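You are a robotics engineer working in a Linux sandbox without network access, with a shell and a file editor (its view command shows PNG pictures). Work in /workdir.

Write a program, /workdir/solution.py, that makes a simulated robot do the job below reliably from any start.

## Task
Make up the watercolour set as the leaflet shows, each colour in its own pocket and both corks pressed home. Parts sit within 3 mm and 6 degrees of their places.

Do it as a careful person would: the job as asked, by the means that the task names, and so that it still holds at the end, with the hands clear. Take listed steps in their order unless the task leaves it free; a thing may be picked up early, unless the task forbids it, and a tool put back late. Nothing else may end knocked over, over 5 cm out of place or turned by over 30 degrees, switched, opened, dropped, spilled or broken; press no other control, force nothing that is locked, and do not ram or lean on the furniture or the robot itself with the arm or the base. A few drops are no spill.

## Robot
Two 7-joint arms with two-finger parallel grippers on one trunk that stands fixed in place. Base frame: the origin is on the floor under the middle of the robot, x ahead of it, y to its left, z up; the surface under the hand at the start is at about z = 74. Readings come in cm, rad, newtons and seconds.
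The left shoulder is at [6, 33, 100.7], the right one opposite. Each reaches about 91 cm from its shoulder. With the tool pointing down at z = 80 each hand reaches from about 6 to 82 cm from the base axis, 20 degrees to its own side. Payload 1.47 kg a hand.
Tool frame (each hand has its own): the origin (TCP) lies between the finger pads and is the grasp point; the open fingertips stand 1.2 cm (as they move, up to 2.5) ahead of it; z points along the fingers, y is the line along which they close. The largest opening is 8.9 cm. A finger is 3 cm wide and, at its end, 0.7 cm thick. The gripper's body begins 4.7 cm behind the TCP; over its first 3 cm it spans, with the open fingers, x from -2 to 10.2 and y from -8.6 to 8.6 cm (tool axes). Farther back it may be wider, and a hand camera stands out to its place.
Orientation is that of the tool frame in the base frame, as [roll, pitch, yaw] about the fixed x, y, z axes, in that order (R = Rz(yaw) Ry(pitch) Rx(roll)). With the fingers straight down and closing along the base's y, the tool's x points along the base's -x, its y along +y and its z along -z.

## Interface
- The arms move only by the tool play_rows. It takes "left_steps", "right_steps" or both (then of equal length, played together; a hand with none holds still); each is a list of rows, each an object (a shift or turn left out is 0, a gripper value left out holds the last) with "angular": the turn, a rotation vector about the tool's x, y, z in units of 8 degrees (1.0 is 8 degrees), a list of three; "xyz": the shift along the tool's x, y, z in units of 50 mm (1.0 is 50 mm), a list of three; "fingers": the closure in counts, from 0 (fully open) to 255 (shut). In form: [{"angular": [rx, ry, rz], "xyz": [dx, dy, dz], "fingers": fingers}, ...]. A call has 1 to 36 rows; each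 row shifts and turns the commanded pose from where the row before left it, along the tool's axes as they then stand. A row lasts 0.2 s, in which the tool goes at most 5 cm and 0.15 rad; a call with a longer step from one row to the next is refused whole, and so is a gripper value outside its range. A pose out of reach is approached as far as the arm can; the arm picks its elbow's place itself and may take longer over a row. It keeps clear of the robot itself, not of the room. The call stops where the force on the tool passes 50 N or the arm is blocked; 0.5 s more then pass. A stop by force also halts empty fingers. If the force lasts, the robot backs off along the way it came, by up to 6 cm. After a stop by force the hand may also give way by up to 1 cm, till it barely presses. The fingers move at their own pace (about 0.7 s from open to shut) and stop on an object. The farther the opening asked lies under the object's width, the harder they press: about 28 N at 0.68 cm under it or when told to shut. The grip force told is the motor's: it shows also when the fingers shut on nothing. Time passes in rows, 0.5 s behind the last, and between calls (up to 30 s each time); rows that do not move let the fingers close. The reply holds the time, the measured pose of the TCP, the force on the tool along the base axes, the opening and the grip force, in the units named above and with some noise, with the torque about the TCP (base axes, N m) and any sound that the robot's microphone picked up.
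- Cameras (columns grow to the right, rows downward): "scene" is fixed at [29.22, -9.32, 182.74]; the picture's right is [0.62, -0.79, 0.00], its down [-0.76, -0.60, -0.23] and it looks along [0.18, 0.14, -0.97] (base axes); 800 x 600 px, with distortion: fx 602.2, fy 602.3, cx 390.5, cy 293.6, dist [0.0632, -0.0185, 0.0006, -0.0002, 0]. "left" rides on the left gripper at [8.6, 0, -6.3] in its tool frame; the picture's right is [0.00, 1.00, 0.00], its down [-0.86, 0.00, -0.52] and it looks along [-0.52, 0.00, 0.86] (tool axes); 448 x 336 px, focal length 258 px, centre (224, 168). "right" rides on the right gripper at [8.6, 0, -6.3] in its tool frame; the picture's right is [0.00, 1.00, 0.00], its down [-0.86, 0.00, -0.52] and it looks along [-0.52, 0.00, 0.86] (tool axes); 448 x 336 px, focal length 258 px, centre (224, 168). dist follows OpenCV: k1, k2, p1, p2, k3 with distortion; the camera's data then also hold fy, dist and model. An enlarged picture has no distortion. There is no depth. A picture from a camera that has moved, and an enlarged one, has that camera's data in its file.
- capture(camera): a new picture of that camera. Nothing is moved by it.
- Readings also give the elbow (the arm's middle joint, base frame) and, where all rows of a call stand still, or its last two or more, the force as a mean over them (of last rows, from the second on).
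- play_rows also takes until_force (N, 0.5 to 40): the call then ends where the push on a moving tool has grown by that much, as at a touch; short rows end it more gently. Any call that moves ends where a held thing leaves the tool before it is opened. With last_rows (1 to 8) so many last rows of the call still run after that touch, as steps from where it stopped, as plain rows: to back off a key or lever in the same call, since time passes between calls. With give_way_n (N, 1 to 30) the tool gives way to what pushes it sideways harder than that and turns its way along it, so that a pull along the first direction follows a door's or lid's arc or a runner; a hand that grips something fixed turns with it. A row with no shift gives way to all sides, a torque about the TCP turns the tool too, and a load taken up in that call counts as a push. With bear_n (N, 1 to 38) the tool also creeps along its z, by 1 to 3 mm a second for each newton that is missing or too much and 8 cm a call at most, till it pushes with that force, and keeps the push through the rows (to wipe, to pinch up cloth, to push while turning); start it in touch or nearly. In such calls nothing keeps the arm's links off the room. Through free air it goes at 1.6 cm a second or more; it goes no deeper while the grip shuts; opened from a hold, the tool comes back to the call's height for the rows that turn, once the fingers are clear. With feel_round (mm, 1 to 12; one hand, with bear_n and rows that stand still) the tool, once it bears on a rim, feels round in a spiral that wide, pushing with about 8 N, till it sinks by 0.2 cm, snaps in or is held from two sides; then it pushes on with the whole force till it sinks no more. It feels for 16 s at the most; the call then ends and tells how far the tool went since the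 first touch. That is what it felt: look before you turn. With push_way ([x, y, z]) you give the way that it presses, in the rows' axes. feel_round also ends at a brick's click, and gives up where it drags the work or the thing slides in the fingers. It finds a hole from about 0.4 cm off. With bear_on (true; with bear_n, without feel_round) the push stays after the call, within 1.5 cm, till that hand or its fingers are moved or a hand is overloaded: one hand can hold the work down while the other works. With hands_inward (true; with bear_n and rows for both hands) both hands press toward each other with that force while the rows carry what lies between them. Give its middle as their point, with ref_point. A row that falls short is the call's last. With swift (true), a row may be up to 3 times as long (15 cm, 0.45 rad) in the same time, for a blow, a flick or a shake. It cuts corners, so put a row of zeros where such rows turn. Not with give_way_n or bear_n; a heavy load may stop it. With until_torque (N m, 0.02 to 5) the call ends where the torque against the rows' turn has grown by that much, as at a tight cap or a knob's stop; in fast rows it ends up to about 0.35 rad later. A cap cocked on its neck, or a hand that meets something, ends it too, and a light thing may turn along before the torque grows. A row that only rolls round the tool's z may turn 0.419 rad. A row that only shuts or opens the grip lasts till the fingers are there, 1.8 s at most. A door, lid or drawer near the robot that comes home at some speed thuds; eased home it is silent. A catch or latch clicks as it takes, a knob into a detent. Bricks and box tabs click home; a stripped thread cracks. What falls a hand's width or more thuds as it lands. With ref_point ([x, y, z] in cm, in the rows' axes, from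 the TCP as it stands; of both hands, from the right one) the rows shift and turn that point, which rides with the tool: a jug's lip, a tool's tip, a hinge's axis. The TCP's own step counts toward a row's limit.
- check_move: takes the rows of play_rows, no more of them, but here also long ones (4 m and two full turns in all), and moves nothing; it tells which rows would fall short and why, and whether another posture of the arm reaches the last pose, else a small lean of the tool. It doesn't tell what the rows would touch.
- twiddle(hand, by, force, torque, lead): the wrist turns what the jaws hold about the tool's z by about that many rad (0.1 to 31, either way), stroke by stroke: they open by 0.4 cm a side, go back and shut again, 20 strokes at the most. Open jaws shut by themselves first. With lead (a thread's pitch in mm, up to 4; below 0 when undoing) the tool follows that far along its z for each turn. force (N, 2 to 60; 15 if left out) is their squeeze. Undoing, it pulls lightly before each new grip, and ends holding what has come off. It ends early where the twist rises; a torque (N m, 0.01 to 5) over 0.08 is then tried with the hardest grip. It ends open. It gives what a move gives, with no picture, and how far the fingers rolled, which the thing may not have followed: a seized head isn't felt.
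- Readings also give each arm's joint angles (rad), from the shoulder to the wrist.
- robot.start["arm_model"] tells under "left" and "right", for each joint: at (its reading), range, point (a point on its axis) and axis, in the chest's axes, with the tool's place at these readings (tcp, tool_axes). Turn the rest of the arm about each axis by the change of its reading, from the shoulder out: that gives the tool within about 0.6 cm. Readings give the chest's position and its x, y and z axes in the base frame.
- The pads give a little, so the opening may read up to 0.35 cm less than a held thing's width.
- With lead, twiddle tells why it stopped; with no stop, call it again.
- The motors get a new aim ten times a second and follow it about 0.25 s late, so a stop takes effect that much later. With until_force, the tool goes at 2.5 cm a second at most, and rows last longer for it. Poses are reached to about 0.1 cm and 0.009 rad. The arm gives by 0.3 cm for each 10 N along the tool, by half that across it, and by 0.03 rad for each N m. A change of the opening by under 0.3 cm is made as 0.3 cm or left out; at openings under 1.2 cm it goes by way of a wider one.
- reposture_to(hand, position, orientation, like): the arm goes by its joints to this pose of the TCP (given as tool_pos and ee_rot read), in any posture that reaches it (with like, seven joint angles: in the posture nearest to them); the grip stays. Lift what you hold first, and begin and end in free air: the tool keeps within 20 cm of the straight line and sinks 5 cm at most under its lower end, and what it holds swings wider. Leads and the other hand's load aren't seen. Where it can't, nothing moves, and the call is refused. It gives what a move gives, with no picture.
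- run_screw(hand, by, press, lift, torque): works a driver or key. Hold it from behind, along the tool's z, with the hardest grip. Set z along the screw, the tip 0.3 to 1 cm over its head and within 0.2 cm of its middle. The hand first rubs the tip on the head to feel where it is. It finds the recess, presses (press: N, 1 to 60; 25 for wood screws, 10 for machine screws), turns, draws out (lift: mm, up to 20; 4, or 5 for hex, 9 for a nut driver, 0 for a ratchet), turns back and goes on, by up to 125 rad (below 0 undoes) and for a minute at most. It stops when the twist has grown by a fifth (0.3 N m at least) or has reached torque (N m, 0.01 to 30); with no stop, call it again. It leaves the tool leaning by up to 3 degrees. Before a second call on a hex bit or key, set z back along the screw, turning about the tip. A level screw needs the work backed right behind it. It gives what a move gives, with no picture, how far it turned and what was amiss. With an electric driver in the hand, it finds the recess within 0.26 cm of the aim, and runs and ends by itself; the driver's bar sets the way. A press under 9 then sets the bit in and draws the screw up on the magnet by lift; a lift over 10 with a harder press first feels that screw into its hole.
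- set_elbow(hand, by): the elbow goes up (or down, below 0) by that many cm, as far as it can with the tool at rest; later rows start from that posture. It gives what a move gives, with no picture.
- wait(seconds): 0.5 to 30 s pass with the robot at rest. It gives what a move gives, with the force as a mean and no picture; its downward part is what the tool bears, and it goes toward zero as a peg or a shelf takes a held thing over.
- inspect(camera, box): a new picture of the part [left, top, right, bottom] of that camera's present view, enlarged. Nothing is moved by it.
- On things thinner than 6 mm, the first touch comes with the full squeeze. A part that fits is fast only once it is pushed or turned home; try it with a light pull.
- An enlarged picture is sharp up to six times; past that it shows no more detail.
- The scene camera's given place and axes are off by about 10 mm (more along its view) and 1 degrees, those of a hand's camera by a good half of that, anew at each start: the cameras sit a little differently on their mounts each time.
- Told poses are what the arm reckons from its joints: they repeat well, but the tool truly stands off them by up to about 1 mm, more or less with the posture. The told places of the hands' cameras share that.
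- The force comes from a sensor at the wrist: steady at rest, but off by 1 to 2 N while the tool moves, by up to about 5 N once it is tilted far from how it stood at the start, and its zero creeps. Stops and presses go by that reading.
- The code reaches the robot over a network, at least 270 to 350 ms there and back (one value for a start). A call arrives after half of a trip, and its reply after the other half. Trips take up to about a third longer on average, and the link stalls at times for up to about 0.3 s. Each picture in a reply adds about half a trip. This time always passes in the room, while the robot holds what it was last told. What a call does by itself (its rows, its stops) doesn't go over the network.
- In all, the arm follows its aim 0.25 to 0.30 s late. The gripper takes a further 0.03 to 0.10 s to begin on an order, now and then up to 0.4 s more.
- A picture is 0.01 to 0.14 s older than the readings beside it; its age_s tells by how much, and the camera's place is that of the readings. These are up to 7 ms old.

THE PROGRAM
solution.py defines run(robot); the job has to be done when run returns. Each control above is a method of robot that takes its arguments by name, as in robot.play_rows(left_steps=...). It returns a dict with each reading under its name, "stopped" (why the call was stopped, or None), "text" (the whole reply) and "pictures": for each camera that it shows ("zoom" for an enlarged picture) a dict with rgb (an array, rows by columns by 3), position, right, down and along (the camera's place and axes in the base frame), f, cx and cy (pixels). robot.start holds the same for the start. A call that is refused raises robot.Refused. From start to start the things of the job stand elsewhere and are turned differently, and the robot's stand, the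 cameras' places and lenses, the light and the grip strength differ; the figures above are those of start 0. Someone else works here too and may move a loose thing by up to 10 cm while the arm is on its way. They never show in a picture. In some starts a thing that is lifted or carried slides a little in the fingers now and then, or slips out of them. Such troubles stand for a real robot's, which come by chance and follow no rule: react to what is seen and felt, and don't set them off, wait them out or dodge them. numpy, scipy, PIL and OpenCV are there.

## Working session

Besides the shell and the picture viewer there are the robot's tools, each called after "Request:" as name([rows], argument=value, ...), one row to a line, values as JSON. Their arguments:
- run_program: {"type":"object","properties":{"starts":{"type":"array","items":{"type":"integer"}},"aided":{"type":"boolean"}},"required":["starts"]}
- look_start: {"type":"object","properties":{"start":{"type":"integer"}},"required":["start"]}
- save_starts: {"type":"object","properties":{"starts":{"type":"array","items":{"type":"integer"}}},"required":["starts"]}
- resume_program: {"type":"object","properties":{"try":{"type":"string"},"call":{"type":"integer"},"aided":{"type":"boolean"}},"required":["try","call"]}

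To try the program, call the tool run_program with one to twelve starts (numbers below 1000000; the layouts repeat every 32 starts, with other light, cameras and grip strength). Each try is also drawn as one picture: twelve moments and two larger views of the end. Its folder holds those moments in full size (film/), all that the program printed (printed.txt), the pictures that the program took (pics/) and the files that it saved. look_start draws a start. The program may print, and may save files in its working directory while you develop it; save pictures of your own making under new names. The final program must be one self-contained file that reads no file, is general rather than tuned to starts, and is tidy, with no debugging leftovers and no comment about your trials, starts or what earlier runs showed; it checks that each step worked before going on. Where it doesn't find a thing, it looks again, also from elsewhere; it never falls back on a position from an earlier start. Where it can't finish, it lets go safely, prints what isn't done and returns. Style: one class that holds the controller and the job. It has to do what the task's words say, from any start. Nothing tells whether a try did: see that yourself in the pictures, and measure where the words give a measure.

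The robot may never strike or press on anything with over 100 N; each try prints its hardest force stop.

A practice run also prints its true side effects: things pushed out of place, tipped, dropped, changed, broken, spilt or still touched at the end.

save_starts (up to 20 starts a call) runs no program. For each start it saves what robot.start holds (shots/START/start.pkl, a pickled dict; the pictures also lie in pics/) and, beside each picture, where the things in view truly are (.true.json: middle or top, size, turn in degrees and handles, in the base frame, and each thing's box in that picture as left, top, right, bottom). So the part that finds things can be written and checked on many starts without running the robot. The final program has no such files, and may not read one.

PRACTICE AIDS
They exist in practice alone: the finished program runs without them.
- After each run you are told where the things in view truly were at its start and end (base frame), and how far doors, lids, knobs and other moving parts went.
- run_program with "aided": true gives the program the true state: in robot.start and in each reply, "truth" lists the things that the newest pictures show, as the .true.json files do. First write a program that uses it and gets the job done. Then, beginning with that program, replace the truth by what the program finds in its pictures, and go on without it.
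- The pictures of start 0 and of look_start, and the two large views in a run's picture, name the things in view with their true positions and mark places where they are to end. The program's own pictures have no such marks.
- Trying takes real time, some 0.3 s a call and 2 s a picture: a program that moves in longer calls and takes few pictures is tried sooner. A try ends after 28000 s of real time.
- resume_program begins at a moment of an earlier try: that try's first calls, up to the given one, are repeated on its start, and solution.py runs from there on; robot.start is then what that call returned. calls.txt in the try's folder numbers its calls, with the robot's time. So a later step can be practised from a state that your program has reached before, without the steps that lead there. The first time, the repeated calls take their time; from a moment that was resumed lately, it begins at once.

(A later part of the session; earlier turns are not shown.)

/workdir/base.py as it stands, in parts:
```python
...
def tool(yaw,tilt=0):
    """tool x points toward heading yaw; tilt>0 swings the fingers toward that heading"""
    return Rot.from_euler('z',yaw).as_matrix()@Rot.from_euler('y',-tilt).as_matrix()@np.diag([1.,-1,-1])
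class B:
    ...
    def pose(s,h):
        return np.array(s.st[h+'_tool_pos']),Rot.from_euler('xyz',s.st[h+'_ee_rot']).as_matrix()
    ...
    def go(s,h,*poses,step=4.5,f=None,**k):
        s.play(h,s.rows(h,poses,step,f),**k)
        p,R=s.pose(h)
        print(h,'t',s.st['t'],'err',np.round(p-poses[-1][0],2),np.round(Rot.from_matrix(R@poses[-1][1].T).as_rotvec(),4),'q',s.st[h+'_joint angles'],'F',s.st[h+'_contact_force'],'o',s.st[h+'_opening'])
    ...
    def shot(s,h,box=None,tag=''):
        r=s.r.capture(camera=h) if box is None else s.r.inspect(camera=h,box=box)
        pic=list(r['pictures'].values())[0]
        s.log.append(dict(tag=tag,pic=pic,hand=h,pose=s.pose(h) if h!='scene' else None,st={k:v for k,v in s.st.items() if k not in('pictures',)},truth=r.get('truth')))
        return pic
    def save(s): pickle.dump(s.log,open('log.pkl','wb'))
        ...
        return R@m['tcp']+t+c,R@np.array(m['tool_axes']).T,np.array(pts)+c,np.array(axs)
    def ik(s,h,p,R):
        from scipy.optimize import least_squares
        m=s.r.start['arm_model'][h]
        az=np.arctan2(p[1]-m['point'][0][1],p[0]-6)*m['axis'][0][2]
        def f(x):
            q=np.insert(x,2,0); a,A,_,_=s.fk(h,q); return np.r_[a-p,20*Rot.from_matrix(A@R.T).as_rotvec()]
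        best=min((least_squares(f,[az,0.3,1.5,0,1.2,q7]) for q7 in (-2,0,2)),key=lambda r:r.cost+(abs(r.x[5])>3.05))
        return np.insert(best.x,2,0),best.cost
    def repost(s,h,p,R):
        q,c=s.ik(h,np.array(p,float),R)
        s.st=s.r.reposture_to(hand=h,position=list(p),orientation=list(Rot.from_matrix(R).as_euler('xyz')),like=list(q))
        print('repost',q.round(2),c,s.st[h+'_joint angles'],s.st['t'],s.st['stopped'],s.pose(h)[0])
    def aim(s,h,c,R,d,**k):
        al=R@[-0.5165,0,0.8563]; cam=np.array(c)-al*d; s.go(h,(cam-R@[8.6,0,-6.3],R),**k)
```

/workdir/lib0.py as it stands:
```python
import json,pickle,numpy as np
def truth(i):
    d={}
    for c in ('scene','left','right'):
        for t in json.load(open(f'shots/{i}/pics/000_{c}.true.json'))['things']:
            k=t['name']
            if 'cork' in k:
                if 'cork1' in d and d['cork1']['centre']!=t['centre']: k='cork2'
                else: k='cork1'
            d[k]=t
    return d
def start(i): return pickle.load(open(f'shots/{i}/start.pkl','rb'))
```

```bash
cd /workdir; d=$(ls -d runs/*_start0 | tail -1); grep -E "^(top|pocket|dishp|jarp|table|STOP|repost)" $d/printed.txt; python3 -c "
import pickle,numpy as np
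np.set_printoptions(suppress=True,precision=3,linewidth=200)
for t,c,m,w,v,dt,p in pickle.load(open('$d/L.pkl','rb')): print(t,c.round(2),m.round(2),'' if t[0]!='r' else (w.round(4),v.round(4)),round(dt,1))
" | sed 's/array//g; s/  */ /g'
```

```text
repost [ 0.16  0.06  0.    1.76 -0.    1.32  0.16] 2.3199613686576217e-28 [0.337, 0.059, -0.183, 1.763, 0.014, 1.321, 0.157] 8.5 None [ 54.99 -25.01 103.95]
STOP stopped in row 8 (right hand): the force on the tool changed by as much as was asked; the commanded pose now lies on the row's line, as far along as the tool got
top [50.7  -6.42 79.11] [0.2, 0.1, 0.2] 107.8
top [50.7  -6.42 79.11] [0.1, 0.0, 0.7]
STOP stopped in row 6 (right hand): the force on the tool changed by as much as was asked; the commanded pose now lies on the row's line, as far along as the tool got
pocket [ 48.65 -14.55  78.28] [0.1, 0.1, 0.4] 114.2
pocket [ 48.66 -14.54  78.28] [0.1, 0.1, 0.2]
STOP stopped in row 7 (right hand): the force on the tool changed by as much as was asked; the commanded pose now lies on the row's line, as far along as the tool got
dishp [53.08  0.36 78.3 ] [0.1, 0.2, 0.5] 121.5
dishp [53.08  0.36 78.3 ] [0.0, 0.0, 0.4]
STOP stopped in row 7 (right hand): the force on the tool changed by as much as was asked; the commanded pose now lies on the row's line, as far along as the tool got
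jarp [46.32 -1.55 78.31] [0.0, -0.3, 0.6] 128.0
jarp [46.32 -1.55 78.31] [-0.2, 0.0, 0.5]
STOP stopped in row 8 (right hand): the force on the tool changed by as much as was asked; the commanded pose now lies on the row's line, as far along as the tool got
table [61.52 -4.64 76.53] [0.4, -0.1, 0.3] 135.3
table [61.53 -4.64 76.53] [0.2, -0.1, 0.3]
s0.03 [ 0.01 -0.01 0.03] [ 0. -0. 0.01] 1.1
s0.03 [-0.01 0.01 -0.03] [ 0. -0. 0.01] 1.1
s0.03 [ 0. -0.02 0.02] [0. 0. 0.] 1.0
s0.03 [-0. 0.02 -0.02] [-0. 0. -0.01] 1.1
s0.03 [ 0.02 0.02 -0.01] [0. 0. 0.] 1.1
s0.03 [-0.02 -0.02 0.01] [0. 0. 0.] 1.0
s0.06 [-0.05 -0.03 0. ] [ 0. -0. 0.01] 1.1
s0.06 [ 0.05 0.03 -0. ] [-0. 0. -0.01] 1.1
s0.06 [-0.05 -0. -0.03] [0. 0. 0.] 1.1
s0.06 [0.05 0. 0.03] [0. 0. 0.] 1.1
s0.06 [-0.05 -0.03 -0.02] [ 0. -0. 0.01] 1.1
s0.06 [0.05 0.03 0.02] [-0. 0. -0.01] 1.1
s0.1 [ 0.04 0.09 -0.01] [ 0.07 0.1 -0.02] 1.1
s0.1 [-0.04 -0.09 0.01] [-0.06 -0.09 0.01] 1.1
s0.1 [ 0.09 -0.04 0.02] [ 0.1 -0.05 -0. ] 1.0
s0.1 [-0.09 0.04 -0.02] [-0.09 0.06 0. ] 1.1
s0.1 [ 0.08 0.01 -0.06] [ 0.15 0.04 -0.14] 1.1
s0.1 [-0.08 -0.01 0.06] [-0.16 -0.06 0.18] 1.1
s0.15 [-0.13 -0.07 0.03] [-0.07 -0.04 -0.07] 1.1
s0.15 [ 0.13 0.07 -0.03] [ 0.12 0.05 -0.01] 1.1
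s0.15 [-0.15 -0.03 -0.02] [-0.13 -0.05 0.02] 1.2
s0.15 [0.15 0.03 0.02] [ 0.15 0.06 -0.03] 1.1
s0.15 [0.12 0.05 0.08] [0.12 0.04 0.11] 1.2
s0.15 [-0.12 -0.05 -0.08] [-0.14 -0.07 -0.09] 1.0
s0.3 [-0.19 -0.04 0.23] [-0.21 0.01 0.18] 1.1
s0.3 [ 0.19 0.04 -0.23] [ 0.15 0.07 -0.18] 1.1
s0.3 [ 0.18 -0.15 0.18] [ 0.17 -0.23 0.2 ] 1.2
s0.3 [-0.18 0.15 -0.18] [-0.14 0.23 -0.21] 1.1
s0.3 [0.26 0.15 0.05] [0.25 0.13 0.06] 1.0
s0.3 [-0.26 -0.15 -0.05] [-0.22 -0.16 -0.08] 1.1
s1 [-0.13 0.59 0.8 ] [-0.18 0.57 0.83] 1.1
s1 [ 0.13 -0.59 -0.8 ] [ 0.13 -0.54 -0.78] 1.1
s1 [0.8 0.58 0.16] [0.82 0.56 0.18] 1.0
s1 [-0.8 -0.58 -0.16] [-0.78 -0.58 -0.21] 1.1
s1 [-0.88 -0. 0.48] [-0.91 -0.04 0.47] 1.1
s1 [ 0.88 0. -0.48] [ 0.93 0.04 -0.45] 1.1
s3 [-2.73 0.84 0.91] [-2.74 0.82 0.85] 1.3
s3 [ 2.73 -0.84 -0.91] [ 2.72 -0.84 -0.86] 1.1
s3 [ 1.37 -2.33 -1.3 ] [ 1.33 -2.36 -1.36] 1.1
s3 [-1.37 2.33 1.3 ] [-1.34 2.28 1.37] 1.1
s3 [-0.61 -1.64 2.44] [-0.64 -1.6 2.43] 1.2
s3 [ 0.61 1.64 -2.44] [ 0.61 1.7 -2.4 ] 1.2
multi [0. 0. 2.] [0.03 0.01 1.98] 2.9
multi [ 0. 0. -2.] [ 0.01 0.01 -2.05] 2.8
multi [0. 0. 2.] [ 0.02 -0.03 2.09] 3.0
multi [ 0. 0. -2.] [-0. -0. -2.07] 2.8
multi [0. 0. 2.] [ 0.01 -0.01 2. ] 2.9
multi [ 0. 0. -2.] [-0.03 -0.01 -2.05] 2.9
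force [0. 0. 2.] [0.01 0. 2.06] 1.8
force [ 0. 0. -2.] [-0. -0. -2.01] 1.7
force [0. 0. 2.] [0.01 0.01 2.02] 1.7
force [ 0. 0. -2.] [ 0. 0.01 -1.98] 1.7
force [0. 0. 2.] [0.02 0.02 2. ] 1.7
force [ 0. 0. -2.] [-0.07 -0.01 -2.01] 1.6
r0.003 [0. 0. 0.] [ 0. -0.02 0.01] (([-0.002, 0.002, -0.001]), ([0., 0., 0.])) 1.3
r0.003 [0. 0. 0.] [0. 0. 0.] (([ 0.002, -0.002, 0.001]), ([0., 0., 0.])) 1.0
r0.003 [0. 0. 0.] [0. 0. 0.] (([0.002, 0.002, 0.001]), ([0., 0., 0.])) 1.1
r0.003 [0. 0. 0.] [0. 0. 0.] (([-0.002, -0.002, -0.001]), ([0., 0., 0.])) 1.1
r0.006 [0. 0. 0.] [-0.01 -0.02 0. ] (([-0.006, 0. , 0.002]), ([-0.009, 0.003, 0. ])) 1.1
r0.006 [0. 0. 0.] [-0.01 0.03 0. ] (([ 0.006, -0. , -0.002]), ([ 0.009, -0.003, -0. ])) 1.1
r0.006 [0. 0. 0.] [ 0.01 -0.01 0. ] (([ 0.003, -0.002, 0.005]), ([0., 0., 0.])) 1.0
r0.006 [0. 0. 0.] [0. 0. 0.] (([-0.003, 0.002, -0.005]), ([0., 0., 0.])) 1.1
r0.01 [0. 0. 0.] [-0.01 -0.01 -0.01] (([-0.008, -0.004, 0.005]), ([-0.009, 0.003, 0. ])) 1.2
r0.01 [0. 0. 0.] [-0. 0.02 0.01] (([ 0.008, 0.004, -0.005]), ([ 0.009, -0.003, -0. ])) 1.0
r0.01 [0. 0. 0.] [-0.01 -0.01 -0.03] (([0. , 0.01 , 0.001]), ([-0.004, 0.012, 0. ])) 1.1
r0.01 [0. 0. 0.] [ 0.04 -0. 0.01] (([-0. , -0.01 , -0.001]), ([ 0.003, -0.014, -0. ])) 1.1
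r0.03 [0. 0. 0.] [-0.02 -0.05 -0.05] (([-0.014, -0.009, -0.025]), ([-0.017, -0.003, -0.026])) 1.2
r0.03 [0. 0. 0.] [0.07 0.05 0.03] (([0.014, 0.009, 0.025]), ([0.012, 0.007, 0.022])) 1.1
r0.03 [0. 0. 0.] [ 0.02 -0.02 -0.02] (([-0.025, 0.012, 0.011]), ([-0.019, 0.012, 0.014])) 1.1
r0.03 [0. 0. 0.] [-0.03 0.01 -0. ] (([ 0.025, -0.012, -0.011]), ([ 0.019, -0.012, -0.014])) 1.1
```

```bash
cd /workdir; d=$(ls -d runs/*_start0 | tail -1); python3 -c "
import pickle,numpy as np
np.set_printoptions(suppress=True,precision=3,linewidth=200)
L=pickle.load(open('$d/L.pkl','rb'))
from base import *
R=tool(np.radians(10));c=np.array([55,-12,95.])
E=[]
for t,cm,m,w,v,dt,p in L[:54]:
    c=c+R@cm; E.append(p-c)
E=np.array(E);print((E*100).round().astype(int).T);print(E[12:].std(0),E[12:].mean(0))
print(np.array([l[-1] for l in L[12:42]]).T)
"
```

```text
[[ -8  -8  -8  -8 -10  -8  -2  -8  -3  -8  -3  -8  -4  -7  -6  -6   1  -8  -2  -3  -2  -1  -1  -3  -4  -7  -9  -4  -5  -1  -7  -6  -5  -3  -6  -1  -2  -4  -8  -7 -10  -8  -5  -3  -2  -2  -1  -4  -3
   -3  -2  -1   1  -6]
 [  0   1  -2   1   2   1  -1   1   1   1  -2   1   0   0   1  -1  -3   1   0   1   4   1   2   3  -2  -6   2  -5  -3  -1   1  -4  -2  -2   1  -2  -1  -1   2   7   2  -3  -4  -5  -2  -2  -1  -1  -1
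   -1  -2  -3  -5  -5]
 [  2  -2   0  -1  -2  -1  -2  -1  -4  -1  -4  -1   0   0   2   0   8  -4   6   4   0   5   2   3   8   3   1   4   3   6   3   1  -1   4   5   2   9   4   9   3   4   0   2   7  -2   5   5  10   4
    5   3   1   1   2]]
[0.027 0.026 0.03 ] [-0.04  -0.01   0.032]
[[ 55.01  54.93  55.02  54.94  55.09  54.92  54.84  54.97  54.83  54.99  55.12  54.97  54.77  54.93  55.06  54.96  55.23  54.99  54.91  54.94  55.84  54.97  54.07  54.99  52.43  54.96  55.86  54.93
   54.01  54.92]
 [-12.08 -12.   -11.93 -12.01 -12.02 -11.99 -11.96 -11.99 -11.96 -11.99 -12.01 -11.97 -12.02 -12.06 -11.8  -12.05 -12.13 -12.01 -12.6  -12.04 -12.45 -12.02 -12.14 -12.02 -13.31 -12.01  -9.45 -11.93
  -10.47 -12.03]
 [ 95.01  95.    95.    95.    95.14  94.96  95.03  95.04  95.02  95.05  94.94  95.03  94.85  95.03  94.83  95.04  94.98  95.06  94.23  95.01  94.83  95.04  94.57  95.02  94.18  95.04  96.39  95.03
   92.6   95.  ]]
```

```bash
cd /workdir; python3 -c "
import cv2,numpy as np
L=[(i,h) for i in range(32) for h in ('left','right')]
I={k:cv2.imread(f'shots/{k[0]}/pics/000_{k[1]}.png') for k in L}
m={k:np.median(I[k][40:200].reshape(-1,3),0) for k in L}
o=sorted(L,key=lambda k:m[k].sum()); c=sorted(L,key=lambda k:m[k][2]/m[k][0])
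sel=o[:3]+o[-3:]+c[:3]+c[-3:]
print(sel,[m[k] for k in sel])
ims=[I[k] for k in sel]
cv2.imwrite('pics/a.png',np.vstack([np.hstack(ims[3*r:3*r+3]) for r in range(4)]))
"
```

```text
[(30, 'right'), (26, 'left'), (30, 'left'), (6, 'left'), (1, 'left'), (17, 'right'), (19, 'left'), (21, 'left'), (9, 'left'), (15, 'right'), (7, 'right'), (3, 'right')] [array([ 82., 108., 127.]), array([ 81., 109., 129.]), array([ 80., 110., 133.]), array([118., 162., 188.]), array([130., 165., 198.]), array([153., 200., 232.]), array([110., 140., 159.]), array([ 98., 124., 143.]), array([112., 144., 165.]), array([ 90., 129., 168.]), array([ 80., 120., 152.]), array([ 87., 135., 175.])]
```

View /workdir/pics/a.png

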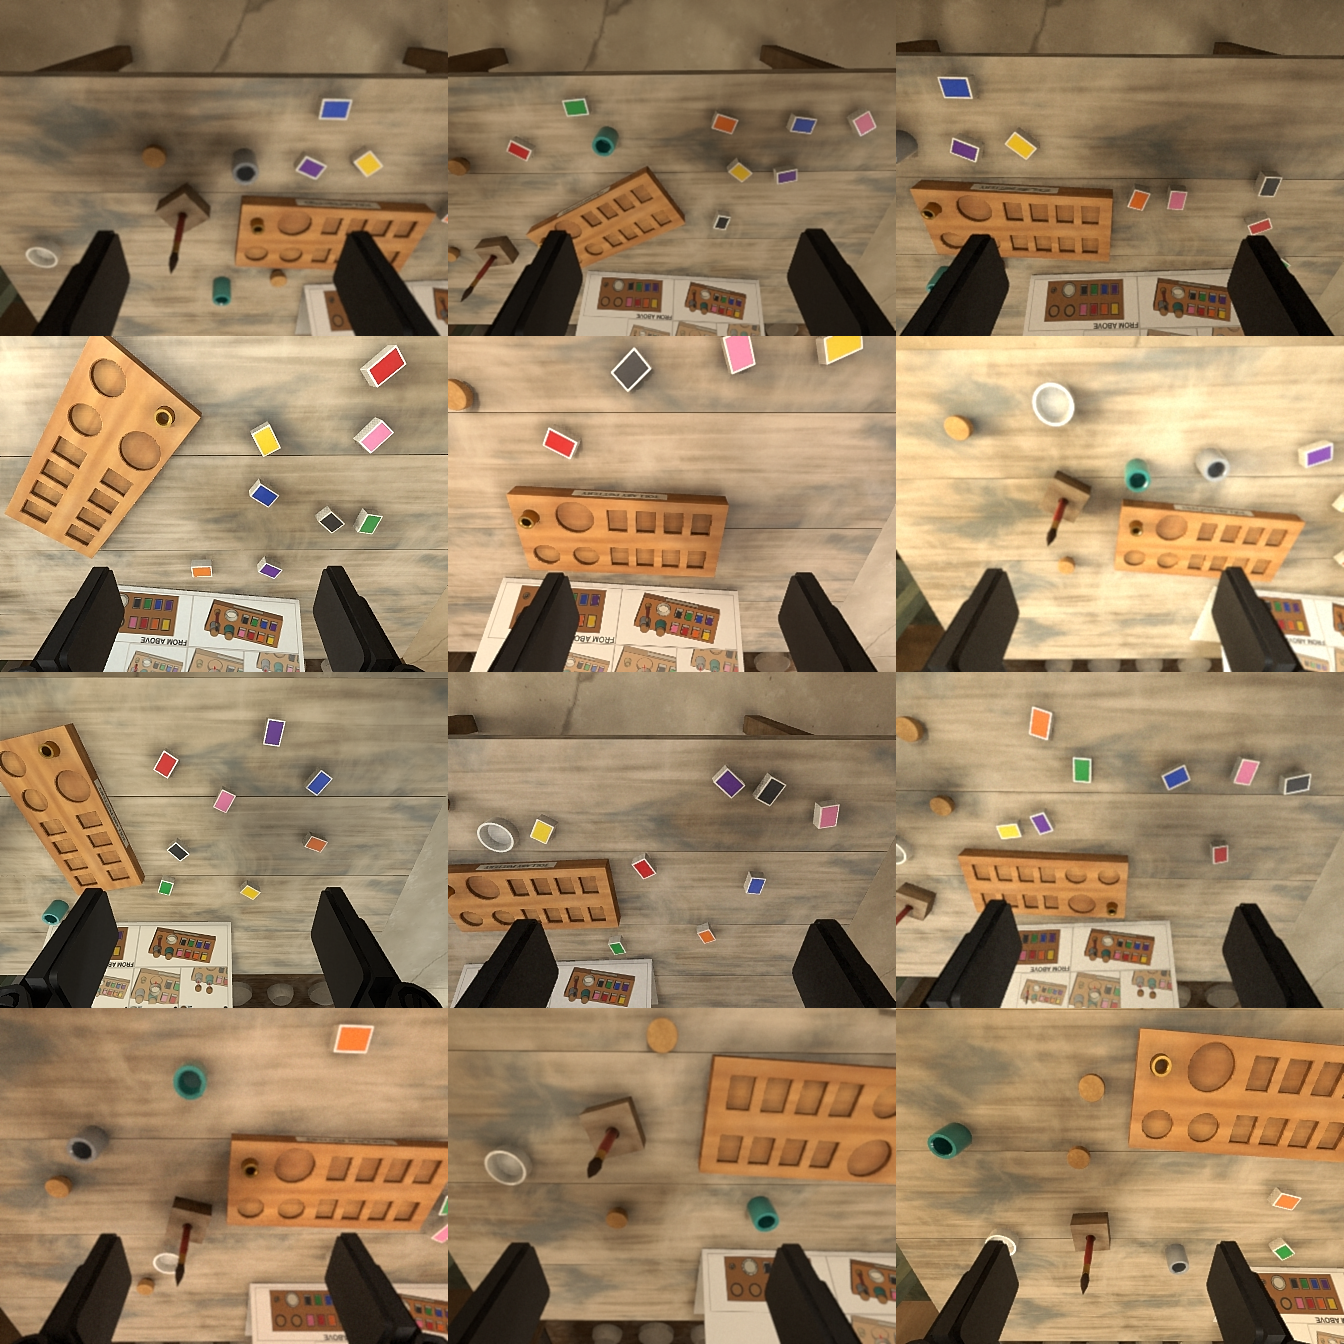

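```bash
cd /workdir; python3 -c "
from lib0 import *
print({(tuple(sorted(start(i)['pictures'][h])),start(i)['pictures'][h]['f'],start(i)['pictures'][h]['cx']) for i in range(32) for h in ('left','right')})
from scipy.spatial.transform import Rotation as Rot
for i in range(4):
  s=start(i)
  for h in ('left','right'):
    R=Rot.from_euler('xyz',s[h+'_ee_rot']).as_matrix();P=s['pictures'][h]
    print((R.T@(P['position']-s[h+'_tool_pos'])).round(2),(R.T@P['along']).round(3),(R.T@P['right']).round(3))
"
python3 - <<'E'
s=open('/workdir/base.py').read()
s=s.replace("def ik(s,h,p,R):","def ik(s,h,p,R,q3=0.9):").replace("np.insert(x,2,0)","np.insert(x,2,q3)").replace("np.insert(best.x,2,0)","np.insert(best.x,2,q3)").replace("[az,0.3,1.5,0,1.2,q7]","[az-0.7,0.6,1.7,-0.4,1.2,q7]")
open('/workdir/base.py','w').write(s)
E
cat base.py > solution.py; cat >> solution.py <<'E'
def run(robot):
    b=B(robot); D=np.radians
    T={}
    def note(L):
        for t in L or []:
            k=t['name']
            if 'cork' in k: k+=str(round(t['centre'][0]))+str(round(t['centre'][1]))
            T[k]=t
    note(robot.start['truth'])
    for h,s in (('left',1),('right',-1)):
        p,R=b.pose(h); b.go(h,([p[0],p[1],110],R),([48,s*42,110],R))
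        b.repost(h,[48,s*48,110],tool(0,D(31)))
    for h,s in (('left',1),('right',-1)):
        for c,d,hd,tl in (((55,42),44,0,31),((74,36),44,0,40),((72,6),44,0,40),((52,10),44,0,31),((52,25),30,-100,0),((52,25),30,-40,20),((52,25),30,20,0),((52,25),30,100,0),((52,25),32,60,35)):
            b.aim(h,[c[0],s*c[1],74],tool(D(hd*s),D(tl)),d); b.shot(h,tag='survey' if d==44 else 'cal'); note(b.log[-1]['truth'])
        b.go(h,([42,s*55,110],tool(0,D(0))))
    b.log[0]['T']=T
    b.save()
E
```

```text
{(('age_s', 'along', 'cx', 'cy', 'down', 'f', 'position', 'rgb', 'right'), 258.2, 224.0)}
[ 8.75  0.06 -6.23] [-0.516  0.001  0.857] [-0.     1.    -0.001]
[ 8.62 -0.04 -6.33] [-0.517  0.002  0.856] [-0.002  1.    -0.003]
[ 8.66 -0.14 -6.22] [-0.516 -0.002  0.857] [0.    1.    0.002]
[ 8.59  0.03 -6.34] [-0.516 -0.002  0.856] [-0.     1.     0.002]
[ 8.68 -0.01 -6.25] [-0.516 -0.001  0.856] [-0.     1.     0.001]
[ 8.61 -0.04 -6.35] [-0.516 -0.001  0.857] [-0.001  1.     0.001]
[ 8.53  0.05 -6.26] [-0.517 -0.001  0.856] [-0.001  1.     0.001]
[ 8.66  0.02 -6.32] [-0.517 -0.001  0.856] [-0.001  1.     0.001]
```

Request:
run_program(starts=[1,17,30], aided=true)

```text
start 1: the program ran to its end; ended at 74 s after 42 calls; force stops 0; side effects: none; picture: runs/007_start1/film.png
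truly, at the start (base frame, cm): beech paint block middle [72.3, 24.3, 76.1], turned -93.0 degrees; yellow paint pan middle [47.3, 49.2, 74.9], turned 24.0 degrees; orange paint pan middle [42.8, 18.5, 74.9], turned -174.0 degrees; red paint pan middle [57.8, 18.1, 74.9], turned 149.0 degrees; pink paint pan middle [48.0, 38.8, 74.9], turned 112.0 degrees; purple paint pan middle [42.8, -11.3, 74.9], turned -71.0 degrees; blue paint pan middle [44.0, 8.3, 74.9], turned -109.0 degrees; green paint pan middle [41.5, 28.0, 74.9], turned 30.0 degrees; black paint pan middle [49.8, 27.5, 74.9], turned 41.0 degrees; teal water jar middle [50.1, -16.6, 76.0], turned -173.0 degrees; grey water jar middle [71.6, -15.9, 76.0], turned -44.0 degrees; mixing dish middle [48.1, -27.1, 74.9], turned -83.0 degrees; wash brush middle [60.3, -24.3, 80.9], turned -88.0 degrees; cork stopper middle [52.3, 7.4, 75.0], turned -126.0 degrees; cork stopper middle [56.5, -6.8, 75.0], turned -53.0 degrees; drilled brush block middle [60.3, -24.3, 75.5], turned -88.0 degrees
truly, at the end (base frame, cm): beech paint block middle [72.3, 24.3, 76.1], turned -93.0 degrees; yellow paint pan middle [47.3, 49.2, 74.9], turned 24.0 degrees; orange paint pan middle [42.8, 18.5, 74.9], turned -174.0 degrees; red paint pan middle [57.8, 18.1, 74.9], turned 149.0 degrees; pink paint pan middle [48.0, 38.8, 74.9], turned 112.0 degrees; purple paint pan middle [42.8, -11.3, 74.9], turned -71.0 degrees; blue paint pan middle [44.0, 8.3, 74.9], turned -109.0 degrees; green paint pan middle [41.5, 28.0, 74.9], turned 30.0 degrees; black paint pan middle [49.8, 27.5, 74.9], turned 41.0 degrees; teal water jar middle [50.1, -16.6, 76.0], turned -173.0 degrees; grey water jar middle [71.6, -15.9, 76.0], turned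 -44.0 degrees; mixing dish middle [48.1, -27.1, 74.9], turned -83.0 degrees; wash brush middle [60.3, -24.3, 80.9], turned -88.0 degrees; cork stopper middle [52.3, 7.4, 75.0], turned -126.0 degrees; cork stopper middle [56.5, -6.8, 75.0], turned -53.0 degrees
q [-1.41, -1.157, 1.332, 1.808, 1.223, 0.993, -0.178] F [-0.5, -0.4, 0.2] o 8.88
left t 25.4 err [-0.01  0.05  0.01] [-0.0013 -0.01    0.0032] q [-0.99, -1.192, 1.019, 2.166, 1.044, 1.225, -0.192] F [-0.4, -0.2, 0.0] o 8.88
left t 29.4 err [-0.07  0.05 -0.02] [ 0.0031  0.0061 -0.0057] q [-1.433, -0.541, 1.571, 2.053, 0.59, 1.169, -1.873] F [0.0, 0.2, 0.4] o 8.88
left t 32.4 err [-0.02  0.04  0.04] [-0.0011  0.001   0.0046] q [-1.309, -0.642, 1.244, 2.311, 1.035, 1.042, -1.302] F [-0.3, -0.2, 0.0] o 8.88
left t 35.6 err [ 0.   -0.12 -0.08] [ 0.0022 -0.0013 -0.0031] q [-1.895, -0.894, 1.602, 1.799, 0.908, 1.401, -0.138] F [0.0, 0.0, 0.2] o 8.88
left t 39.1 err [-0.02  0.02  0.1 ] [ 0.0004 -0.0026 -0.0003] q [-1.731, -1.096, 1.314, 2.089, 1.038, 1.538, 1.012] F [-0.1, 0.0, 0.2] o 8.88
left t 41.9 err [ 0.02  0.03 -0.02] [ 0.0021 -0.0006  0.0021] q [-1.234, -1.464, 1.29, 2.171, 0.901, 1.29, 0.775] F [-0.3, -0.4, 0.2] o 8.88
left t 45.1 err [0.07 0.02 0.01] [-0.0036  0.002  -0.005 ] q [-1.621, -0.321, 0.895, 1.847, 0.251, 1.506, -0.775] F [-0.3, 0.0, 0.1] o 8.88
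right t 46.5 err [-0.05  0.03 -0.06] [-0.0003  0.0041 -0.0042] q [-1.756, -1.133, 0.904, 2.241, 1.278, 1.482, -1.056] F [0.1, 0.2, 0.3] o 8.88
right t 48.8 err [ 0.01 -0.04  0.15] [ 0.0027 -0.0039 -0.0017] q [-1.864, -1.166, 1.182, 2.009, 1.573, 1.26, -0.897] F [-0.4, 0.5, -0.2] o 8.88
right t 51.7 err [-0.18  0.08 -0.03] [-0.0012 -0.0069  0.002 ] q [-1.497, -1.426, 1.152, 1.806, 1.48, 1.248, -0.237] F [-0.4, 0.6, -0.1] o 8.88
right t 53.9 err [ 0.05 -0.07  0.01] [-0.0005  0.0021  0.0017] q [-1.178, -1.433, 0.937, 2.131, 1.244, 1.494, -0.297] F [-0.5, 0.2, 0.6] o 8.88
right t 57.9 err [-0.    0.05  0.02] [ 0.002  -0.0001  0.0017] q [-1.494, -1.0, 1.401, 2.011, 0.988, 1.47, -2.129] F [-0.1, -0.1, -0.2] o 8.88
right t 61.0 err [ 0.02 -0.09  0.03] [0.0045 0.0013 0.0014] q [-1.503, -1.037, 1.239, 2.278, 1.311, 1.403, -1.442] F [-0.1, 0.0, -0.2] o 8.88
right t 64.1 err [ 0.05  0.02 -0.03] [-0.0086 -0.0043 -0.004 ] q [-1.92, -1.178, 1.415, 1.773, 1.15, 1.627, -0.244] F [0.0, -0.2, 0.0] o 8.88
right t 67.6 err [-0.03  0.03  0.05] [0.0029 0.0052 0.0003] q [-1.824, -1.342, 1.223, 2.063, 1.199, 1.763, 0.927] F [0.1, 0.0, 0.0] o 8.88
right t 70.4 err [ 0.   -0.12 -0.01] [-0.0008  0.0011 -0.0007] q [-1.323, -1.707, 1.185, 2.149, 1.082, 1.492, 0.66] F [-0.4, 1.1, 0.1] o 8.88
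right t 73.6 err [ 0.11  0.07 -0.06] [ 0.0036 -0.002   0.007 ] q [-1.974, -0.546, 1.068, 1.833, 0.476, 1.593, -0.972] F [0.4, 0.4, 0.0] o 8.88

start 17: the program ran to its end; ended at 70 s after 42 calls; force stops 0; side effects: none; picture: runs/007_start17/film.png
truly, at the start (base frame, cm): beech paint block middle [61.9, -13.6, 76.1], turned -96.0 degrees; yellow paint pan middle [53.6, 9.1, 74.9], turned -110.0 degrees; orange paint pan middle [66.5, 14.6, 74.9], turned 145.0 degrees; red paint pan middle [39.3, 18.4, 74.9], turned -109.0 degrees; pink paint pan middle [44.1, 28.3, 74.9], turned 9.0 degrees; purple paint pan middle [45.5, 0.4, 74.9], turned -159.0 degrees; blue paint pan middle [52.9, 22.2, 74.9], turned 163.0 degrees; green paint pan middle [59.0, 20.1, 74.9], turned 32.0 degrees; black paint pan middle [43.2, 34.6, 74.9], turned -164.0 degrees; teal water jar middle [48.2, -25.5, 76.0], turned 169.0 degrees; grey water jar middle [46.6, -14.7, 76.0], turned -72.0 degrees; mixing dish middle [38.3, -36.6, 74.9], turned 16.0 degrees; wash brush middle [52.1, -36.7, 80.9], turned -121.0 degrees; cork stopper middle [41.2, -49.9, 75.0], turned -55.0 degrees; cork stopper middle [67.0, -38.3, 75.0], turned 178.0 degrees; drilled brush block middle [52.1, -36.7, 75.5], turned -121.0 degrees
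truly, at the end (base frame, cm): beech paint block middle [61.9, -13.6, 76.1], turned -96.0 degrees; yellow paint pan middle [53.6, 9.1, 74.9], turned -110.0 degrees; orange paint pan middle [66.5, 14.6, 74.9], turned 145.0 degrees; red paint pan middle [39.3, 18.4, 74.9], turned -109.0 degrees; pink paint pan middle [44.1, 28.3, 74.9], turned 9.0 degrees; purple paint pan middle [45.5, 0.4, 74.9], turned -159.0 degrees; blue paint pan middle [52.9, 22.2, 74.9], turned 163.0 degrees; green paint pan middle [59.0, 20.1, 74.9], turned 32.0 degrees; black paint pan middle [43.2, 34.6, 74.9], turned -164.0 degrees; teal water jar middle [48.2, -25.5, 76.0], turned 169.0 degrees; grey water jar middle [46.6, -14.7, 76.0], turned -72.0 degrees; mixing dish middle [38.3, -36.6, 74.9], turned 16.0 degrees; wash brush middle [52.1, -36.7, 80.9], turned -121.0 degrees; cork stopper middle [41.2, -49.9, 75.0], turned -55.0 degrees; cork stopper middle [67.0, -38.3, 75.0], turned 178.0 degrees; drilled brush block middle [52.1, -36.7, 75.5], turned -121.0 degrees
0028  0.0001  0.0017] q [-1.403, -1.147, 1.333, 1.815, 1.218, 0.991, -0.182] F [0.3, 0.2, 0.2] o 8.88
left t 22.7 err [-0.08  0.08  0.03] [ 0.0013 -0.005  -0.0062] q [-0.988, -1.183, 1.019, 2.164, 1.037, 1.227, -0.199] F [0.2, 0.2, 0.0] o 8.88
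left t 26.7 err [-0.01  0.01  0.05] [0.0028 0.0042 0.0033] q [-1.431, -0.541, 1.569, 2.053, 0.592, 1.168, -1.864] F [0.3, 0.0, 0.2] o 8.88
left t 29.6 err [-0.05  0.09  0.01] [-0.0036 -0.0034  0.0009] q [-1.299, -0.634, 1.239, 2.316, 1.035, 1.03, -1.306] F [-0.1, 0.0, 0.3] o 8.88
left t 32.4 err [ 0.05 -0.08 -0.08] [0.0043 0.0016 0.0019] q [-1.901, -0.892, 1.607, 1.792, 0.902, 1.403, -0.129] F [0.2, -0.1, 0.2] o 8.88
left t 35.7 err [-0.04  0.05  0.06] [ 0.0022 -0.0012 -0.0003] q [-1.728, -1.087, 1.319, 2.091, 1.031, 1.531, 1.018] F [0.1, 0.2, 0.3] o 8.88
left t 38.4 err [ 0.07 -0.03  0.04] [-0.0001  0.0035 -0.0031] q [-1.232, -1.45, 1.292, 2.169, 0.892, 1.285, 0.775] F [0.5, 0.1, 0.4] o 8.88
left t 42.2 err [-0.05 -0.14 -0.09] [-0.0016 -0.009   0.003 ] q [-1.595, -0.335, 0.867, 1.866, 0.262, 1.494, -0.773] F [-0.4, 0.1, 0.2] o 8.88
right t 43.5 err [-0.03  0.07 -0.  ] [-0.0014  0.0021 -0.0008] q [-1.751, -1.127, 0.902, 2.241, 1.274, 1.477, -1.056] F [0.1, -0.2, 0.3] o 8.88
right t 45.5 err [-0.   -0.06  0.05] [0.0012 0.0001 0.001 ] q [-1.864, -1.161, 1.185, 2.009, 1.567, 1.258, -0.901] F [0.5, -0.3, 0.3] o 8.88
right t 48.3 err [0.06 0.05 0.13] [ 0.0035 -0.0049 -0.001 ] q [-1.504, -1.415, 1.155, 1.796, 1.477, 1.25, -0.234] F [0.2, -0.2, 0.1] o 8.88
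right t 50.4 err [-0.01 -0.04 -0.04] [ 0.0031 -0.0069  0.0039] q [-1.169, -1.436, 0.939, 2.142, 1.25, 1.482, -0.297] F [0.2, -0.1, 0.2] o 8.88
right t 54.3 err [-0.12 -0.07  0.05] [-0.0021  0.0124 -0.0073] q [-1.503, -1.002, 1.401, 2.002, 0.981, 1.485, -2.122] F [0.2, 0.0, 0.2] o 8.88
right t 57.1 err [ 0.01 -0.01 -0.02] [-0.0009 -0.0072 -0.0021] q [-1.496, -1.049, 1.237, 2.286, 1.323, 1.4, -1.442] F [0.3, 0.0, 0.2] o 8.88
right t 60.0 err [ 0.01  0.04 -0.06] [0.0006 0.003  0.0021] q [-1.929, -1.173, 1.417, 1.766, 1.15, 1.637, -0.251] F [0.3, 0.0, 0.1] o 8.88
right t 63.3 err [0.01 0.01 0.04] [-0.0006 -0.0035  0.0053] q [-1.815, -1.342, 1.223, 2.07, 1.201, 1.751, 0.922] F [0.1, -0.3, 0.2] o 8.88
right t 66.0 err [0.02 0.02 0.03] [-0.0007  0.0049 -0.002 ] q [-1.337, -1.728, 1.173, 2.14, 1.094, 1.517, 0.653] F [0.0, -0.2, -0.1] o 8.88
right t 69.9 err [ 0.1   0.15 -0.05] [-0.0016 -0.002   0.001 ] q [-2.0, -0.581, 1.072, 1.834, 0.504, 1.606, -0.99] F [0.0, -0.1, 0.2] o 8.88

start 30: the program ran to its end; ended at 74 s after 42 calls; force stops 0; side effects: none; picture: runs/007_start30/film.png
truly, at the start (base frame, cm): beech paint block middle [67.7, -9.8, 76.1], turned -93.0 degrees; yellow paint pan middle [53.2, -7.0, 74.9], turned -44.0 degrees; orange paint pan middle [62.4, 9.6, 74.9], turned -108.0 degrees; red paint pan middle [67.8, 30.0, 74.9], turned -151.0 degrees; pink paint pan middle [62.4, 15.5, 74.9], turned -94.0 degrees; purple paint pan middle [53.9, -14.9, 74.9], turned 154.0 degrees; blue paint pan middle [45.4, -13.5, 74.9], turned -1.0 degrees; green paint pan middle [77.2, 36.3, 74.9], turned 141.0 degrees; black paint pan middle [59.7, 29.2, 74.9], turned -93.0 degrees; teal water jar middle [81.9, -27.5, 76.0], turned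 -170.0 degrees; grey water jar middle [53.5, -24.4, 76.0], turned -17.0 degrees; mixing dish middle [72.5, -59.3, 74.9], turned 86.0 degrees; wash brush middle [61.6, -33.5, 80.9], turned -53.0 degrees; cork stopper middle [79.0, -16.6, 75.0], turned -168.0 degrees; cork stopper middle [52.2, -36.8, 75.0], turned -164.0 degrees; drilled brush block middle [61.6, -33.5, 75.5], turned -53.0 degrees
truly, at the end (base frame, cm): beech paint block middle [67.7, -9.8, 76.1], turned -93.0 degrees; yellow paint pan middle [53.2, -7.0, 74.9], turned -44.0 degrees; orange paint pan middle [62.4, 9.6, 74.9], turned -108.0 degrees; red paint pan middle [67.8, 30.0, 74.9], turned -151.0 degrees; pink paint pan middle [62.4, 15.5, 74.9], turned -94.0 degrees; purple paint pan middle [53.9, -14.9, 74.9], turned 154.0 degrees; blue paint pan middle [45.4, -13.5, 74.9], turned -1.0 degrees; green paint pan middle [77.2, 36.3, 74.9], turned 141.0 degrees; black paint pan middle [59.7, 29.2, 74.9], turned -93.0 degrees; teal water jar middle [81.9, -27.5, 76.0], turned -170.0 degrees; grey water jar middle [53.5, -24.4, 76.0], turned -17.0 degrees; mixing dish middle [72.5, -59.3, 74.9], turned 86.0 degrees; wash brush middle [61.6, -33.5, 80.9], turned -53.0 degrees; cork stopper middle [79.0, -16.6, 75.0], turned -168.0 degrees; cork stopper middle [52.2, -36.8, 75.0], turned -164.0 degrees; drilled brush block middle [61.6, -33.5, 75.5], turned -53.0 degrees
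.407, -1.154, 1.33, 1.812, 1.22, 0.993, -0.183] F [-0.3, -0.8, 0.7] o 8.89
left t 24.7 err [-0.03  0.01 -0.07] [-0.0048 -0.012  -0.0009] q [-0.988, -1.196, 1.019, 2.171, 1.051, 1.223, -0.197] F [-0.3, -0.6, 0.5] o 8.89
left t 29.4 err [-0.1   0.05 -0.05] [0.0022 0.0124 0.0013] q [-1.438, -0.553, 1.569, 2.049, 0.606, 1.182, -1.876] F [0.0, -0.1, -0.2] o 8.89
left t 32.4 err [-0.01  0.07 -0.1 ] [-0.001  -0.0017 -0.0017] q [-1.306, -0.635, 1.246, 2.313, 1.035, 1.033, -1.309] F [0.0, -0.6, -0.2] o 8.89
left t 35.4 err [ 0.02 -0.09  0.  ] [ 0.0001 -0.0021 -0.0021] q [-1.897, -0.89, 1.602, 1.798, 0.908, 1.403, -0.138] F [-0.2, -0.1, -0.3] o 8.89
left t 38.8 err [-0.03  0.08  0.05] [0.0037 0.0023 0.0047] q [-1.737, -1.103, 1.316, 2.086, 1.038, 1.545, 1.016] F [0.0, -0.1, -0.2] o 8.89
left t 41.5 err [-0.07 -0.05 -0.02] [-0.0043 -0.0037 -0.004 ] q [-1.223, -1.454, 1.292, 2.18, 0.899, 1.278, 0.775] F [-0.5, -0.5, -0.5] o 8.89
left t 45.5 err [ 0.13 -0.18  0.1 ] [0.0036 0.002  0.002 ] q [-1.623, -0.332, 0.899, 1.848, 0.255, 1.506, -0.768] F [0.0, -0.1, -0.3] o 8.89
right t 46.7 err [-0.08 -0.08 -0.02] [-0.0031  0.0001 -0.0019] q [-1.752, -1.127, 0.902, 2.241, 1.274, 1.477, -1.059] F [-0.4, -0.5, 0.8] o 8.89
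right t 49.0 err [0.06 0.05 0.06] [0.0066 0.0031 0.0005] q [-1.866, -1.159, 1.185, 2.004, 1.566, 1.262, -0.894] F [-0.9, -0.6, 1.2] o 8.89
right t 51.7 err [-0.01  0.01 -0.09] [-0.0043 -0.0019 -0.0036] q [-1.504, -1.422, 1.155, 1.794, 1.471, 1.25, -0.23] F [-0.3, -0.9, 0.9] o 8.89
right t 53.9 err [ 0.04 -0.05 -0.04] [ 0.0031 -0.0049  0.0049] q [-1.171, -1.435, 0.937, 2.14, 1.25, 1.485, -0.298] F [-0.6, -0.6, 1.0] o 8.89
right t 57.8 err [-0.11  0.06  0.01] [-0.0011  0.0065 -0.0013] q [-1.497, -1.005, 1.4, 2.005, 0.986, 1.48, -2.126] F [0.0, -0.3, 0.0] o 8.89
right t 60.9 err [ 0.04 -0.12  0.01] [ 0.0014 -0.004   0.0033] q [-1.504, -1.049, 1.237, 2.279, 1.321, 1.408, -1.449] F [-0.6, 0.1, 0.5] o 8.89
right t 63.8 err [-0.01  0.04 -0.01] [-0.0001  0.0043 -0.0049] q [-1.929, -1.173, 1.419, 1.766, 1.148, 1.635, -0.243] F [-0.1, -0.3, -0.5] o 8.89
right t 67.2 err [ 0.04 -0.03  0.05] [-0.0039 -0.005   0.0013] q [-1.817, -1.346, 1.223, 2.07, 1.201, 1.751, 0.925] F [0.0, -0.1, 0.0] o 8.89
right t 69.9 err [-0.08  0.    0.01] [ 0.0006  0.0066 -0.0026] q [-1.33, -1.724, 1.175, 2.145, 1.091, 1.513, 0.653] F [0.3, -0.5, 0.1] o 8.89
right t 73.8 err [ 0.2   0.06 -0.12] [ 0.0016 -0.005   0.005 ] q [-2.002, -0.576, 1.075, 1.833, 0.506, 1.6, -0.99] F [-0.1, -0.2, -0.1] o 8.89
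```

```bash
cd /workdir; python3 -c "
import pickle,numpy as np
np.set_printoptions(suppress=True,precision=3,linewidth=200)
for r in ('007_start1','007_start17'):
  L=pickle.load(open(f'runs/{r}/log.pkl','rb'))
  for l in L[::2]:
    p,R=l['pose'];P=l['pic']
    print(l['hand'],(R.T@(P['position']-p)).round(2),(R.T@P['along']).round(4),(R.T@P['right']).round(4),l['st'][l['hand']+'_elbow'])
import cv2
L=pickle.load(open(f'runs/007_start17/log.pkl','rb'))
ims=[l['pic']['rgb'][...,::-1] for l in L]
ims=ims[:4]+ims[9:13]+ims[13:17]
cv2.imwrite('pics/a.png',np.vstack([np.hstack(ims[4*r:4*r+4]) for r in range(3)]))
"
```

```text
left [ 8.57  0.17 -6.27] [-0.517  0.002  0.856] [-0.001  1.    -0.003] [14.69, 9.11, 116.11]
left [ 8.51  0.1  -6.23] [-0.518  0.003  0.856] [-0.     1.    -0.004] [6.8, 6.21, 113.59]
left [ 8.77 -0.   -6.21] [-0.516  0.002  0.857] [ 0.003  1.    -0.   ] [9.09, 17.31, 125.8]
left [ 8.58  0.04 -6.26] [-0.519  0.001  0.855] [0.002 1.    0.   ] [18.31, 12.9, 118.89]
left [ 8.46  0.04 -6.33] [-0.519  0.001  0.855] [0.001 1.    0.   ] [1.21, 3.99, 105.19]
right [ 8.63 -0.12 -6.32] [-0.515  0.002  0.857] [ 0.002  1.    -0.001] [18.19, -9.4, 114.12]
right [ 8.69 -0.06 -6.3 ] [-0.52   0.001  0.854] [ 0.     1.    -0.001] [-0.98, -5.01, 107.79]
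right [ 8.64 -0.04 -6.29] [-0.519  0.002  0.855] [ 0.001  1.    -0.001] [9.3, -8.41, 117.1]
right [ 8.6  -0.04 -6.33] [-0.516  0.002  0.857] [ 0.001  1.    -0.001] [17.82, -7.01, 109.1]
left [ 8.69 -0.06 -6.21] [-0.517 -0.     0.856] [-0.001  1.    -0.   ] [14.41, 9.11, 116.3]
left [ 8.63 -0.02 -6.21] [-0.516  0.     0.857] [-0.002  1.    -0.002] [6.69, 6.31, 113.9]
left [ 8.56 -0.1  -6.25] [-0.517  0.     0.856] [0.001 1.    0.   ] [9.1, 17.27, 125.8]
left [ 8.72 -0.02 -6.25] [-0.516 -0.001  0.856] [-0.001  1.     0.   ] [18.41, 13.01, 119.0]
left [ 8.68 -0.06 -6.16] [-0.517  0.003  0.856] [ 0.005  1.    -0.001] [1.08, 4.01, 105.59]
right [ 8.59 -0.   -6.35] [-0.513 -0.005  0.858] [-0.002  1.     0.004] [18.19, -9.41, 114.21]
right [ 8.64  0.01 -6.3 ] [-0.519  0.002  0.855] [ 0.     1.    -0.002] [-1.29, -4.99, 107.7]
right [ 8.57 -0.05 -6.31] [-0.517  0.001  0.856] [0.003 1.    0.001] [9.11, -8.1, 116.81]
right [ 8.66  0.03 -6.34] [-0.517  0.001  0.856] [0.002 1.    0.001] [17.57, -6.91, 109.1]
```

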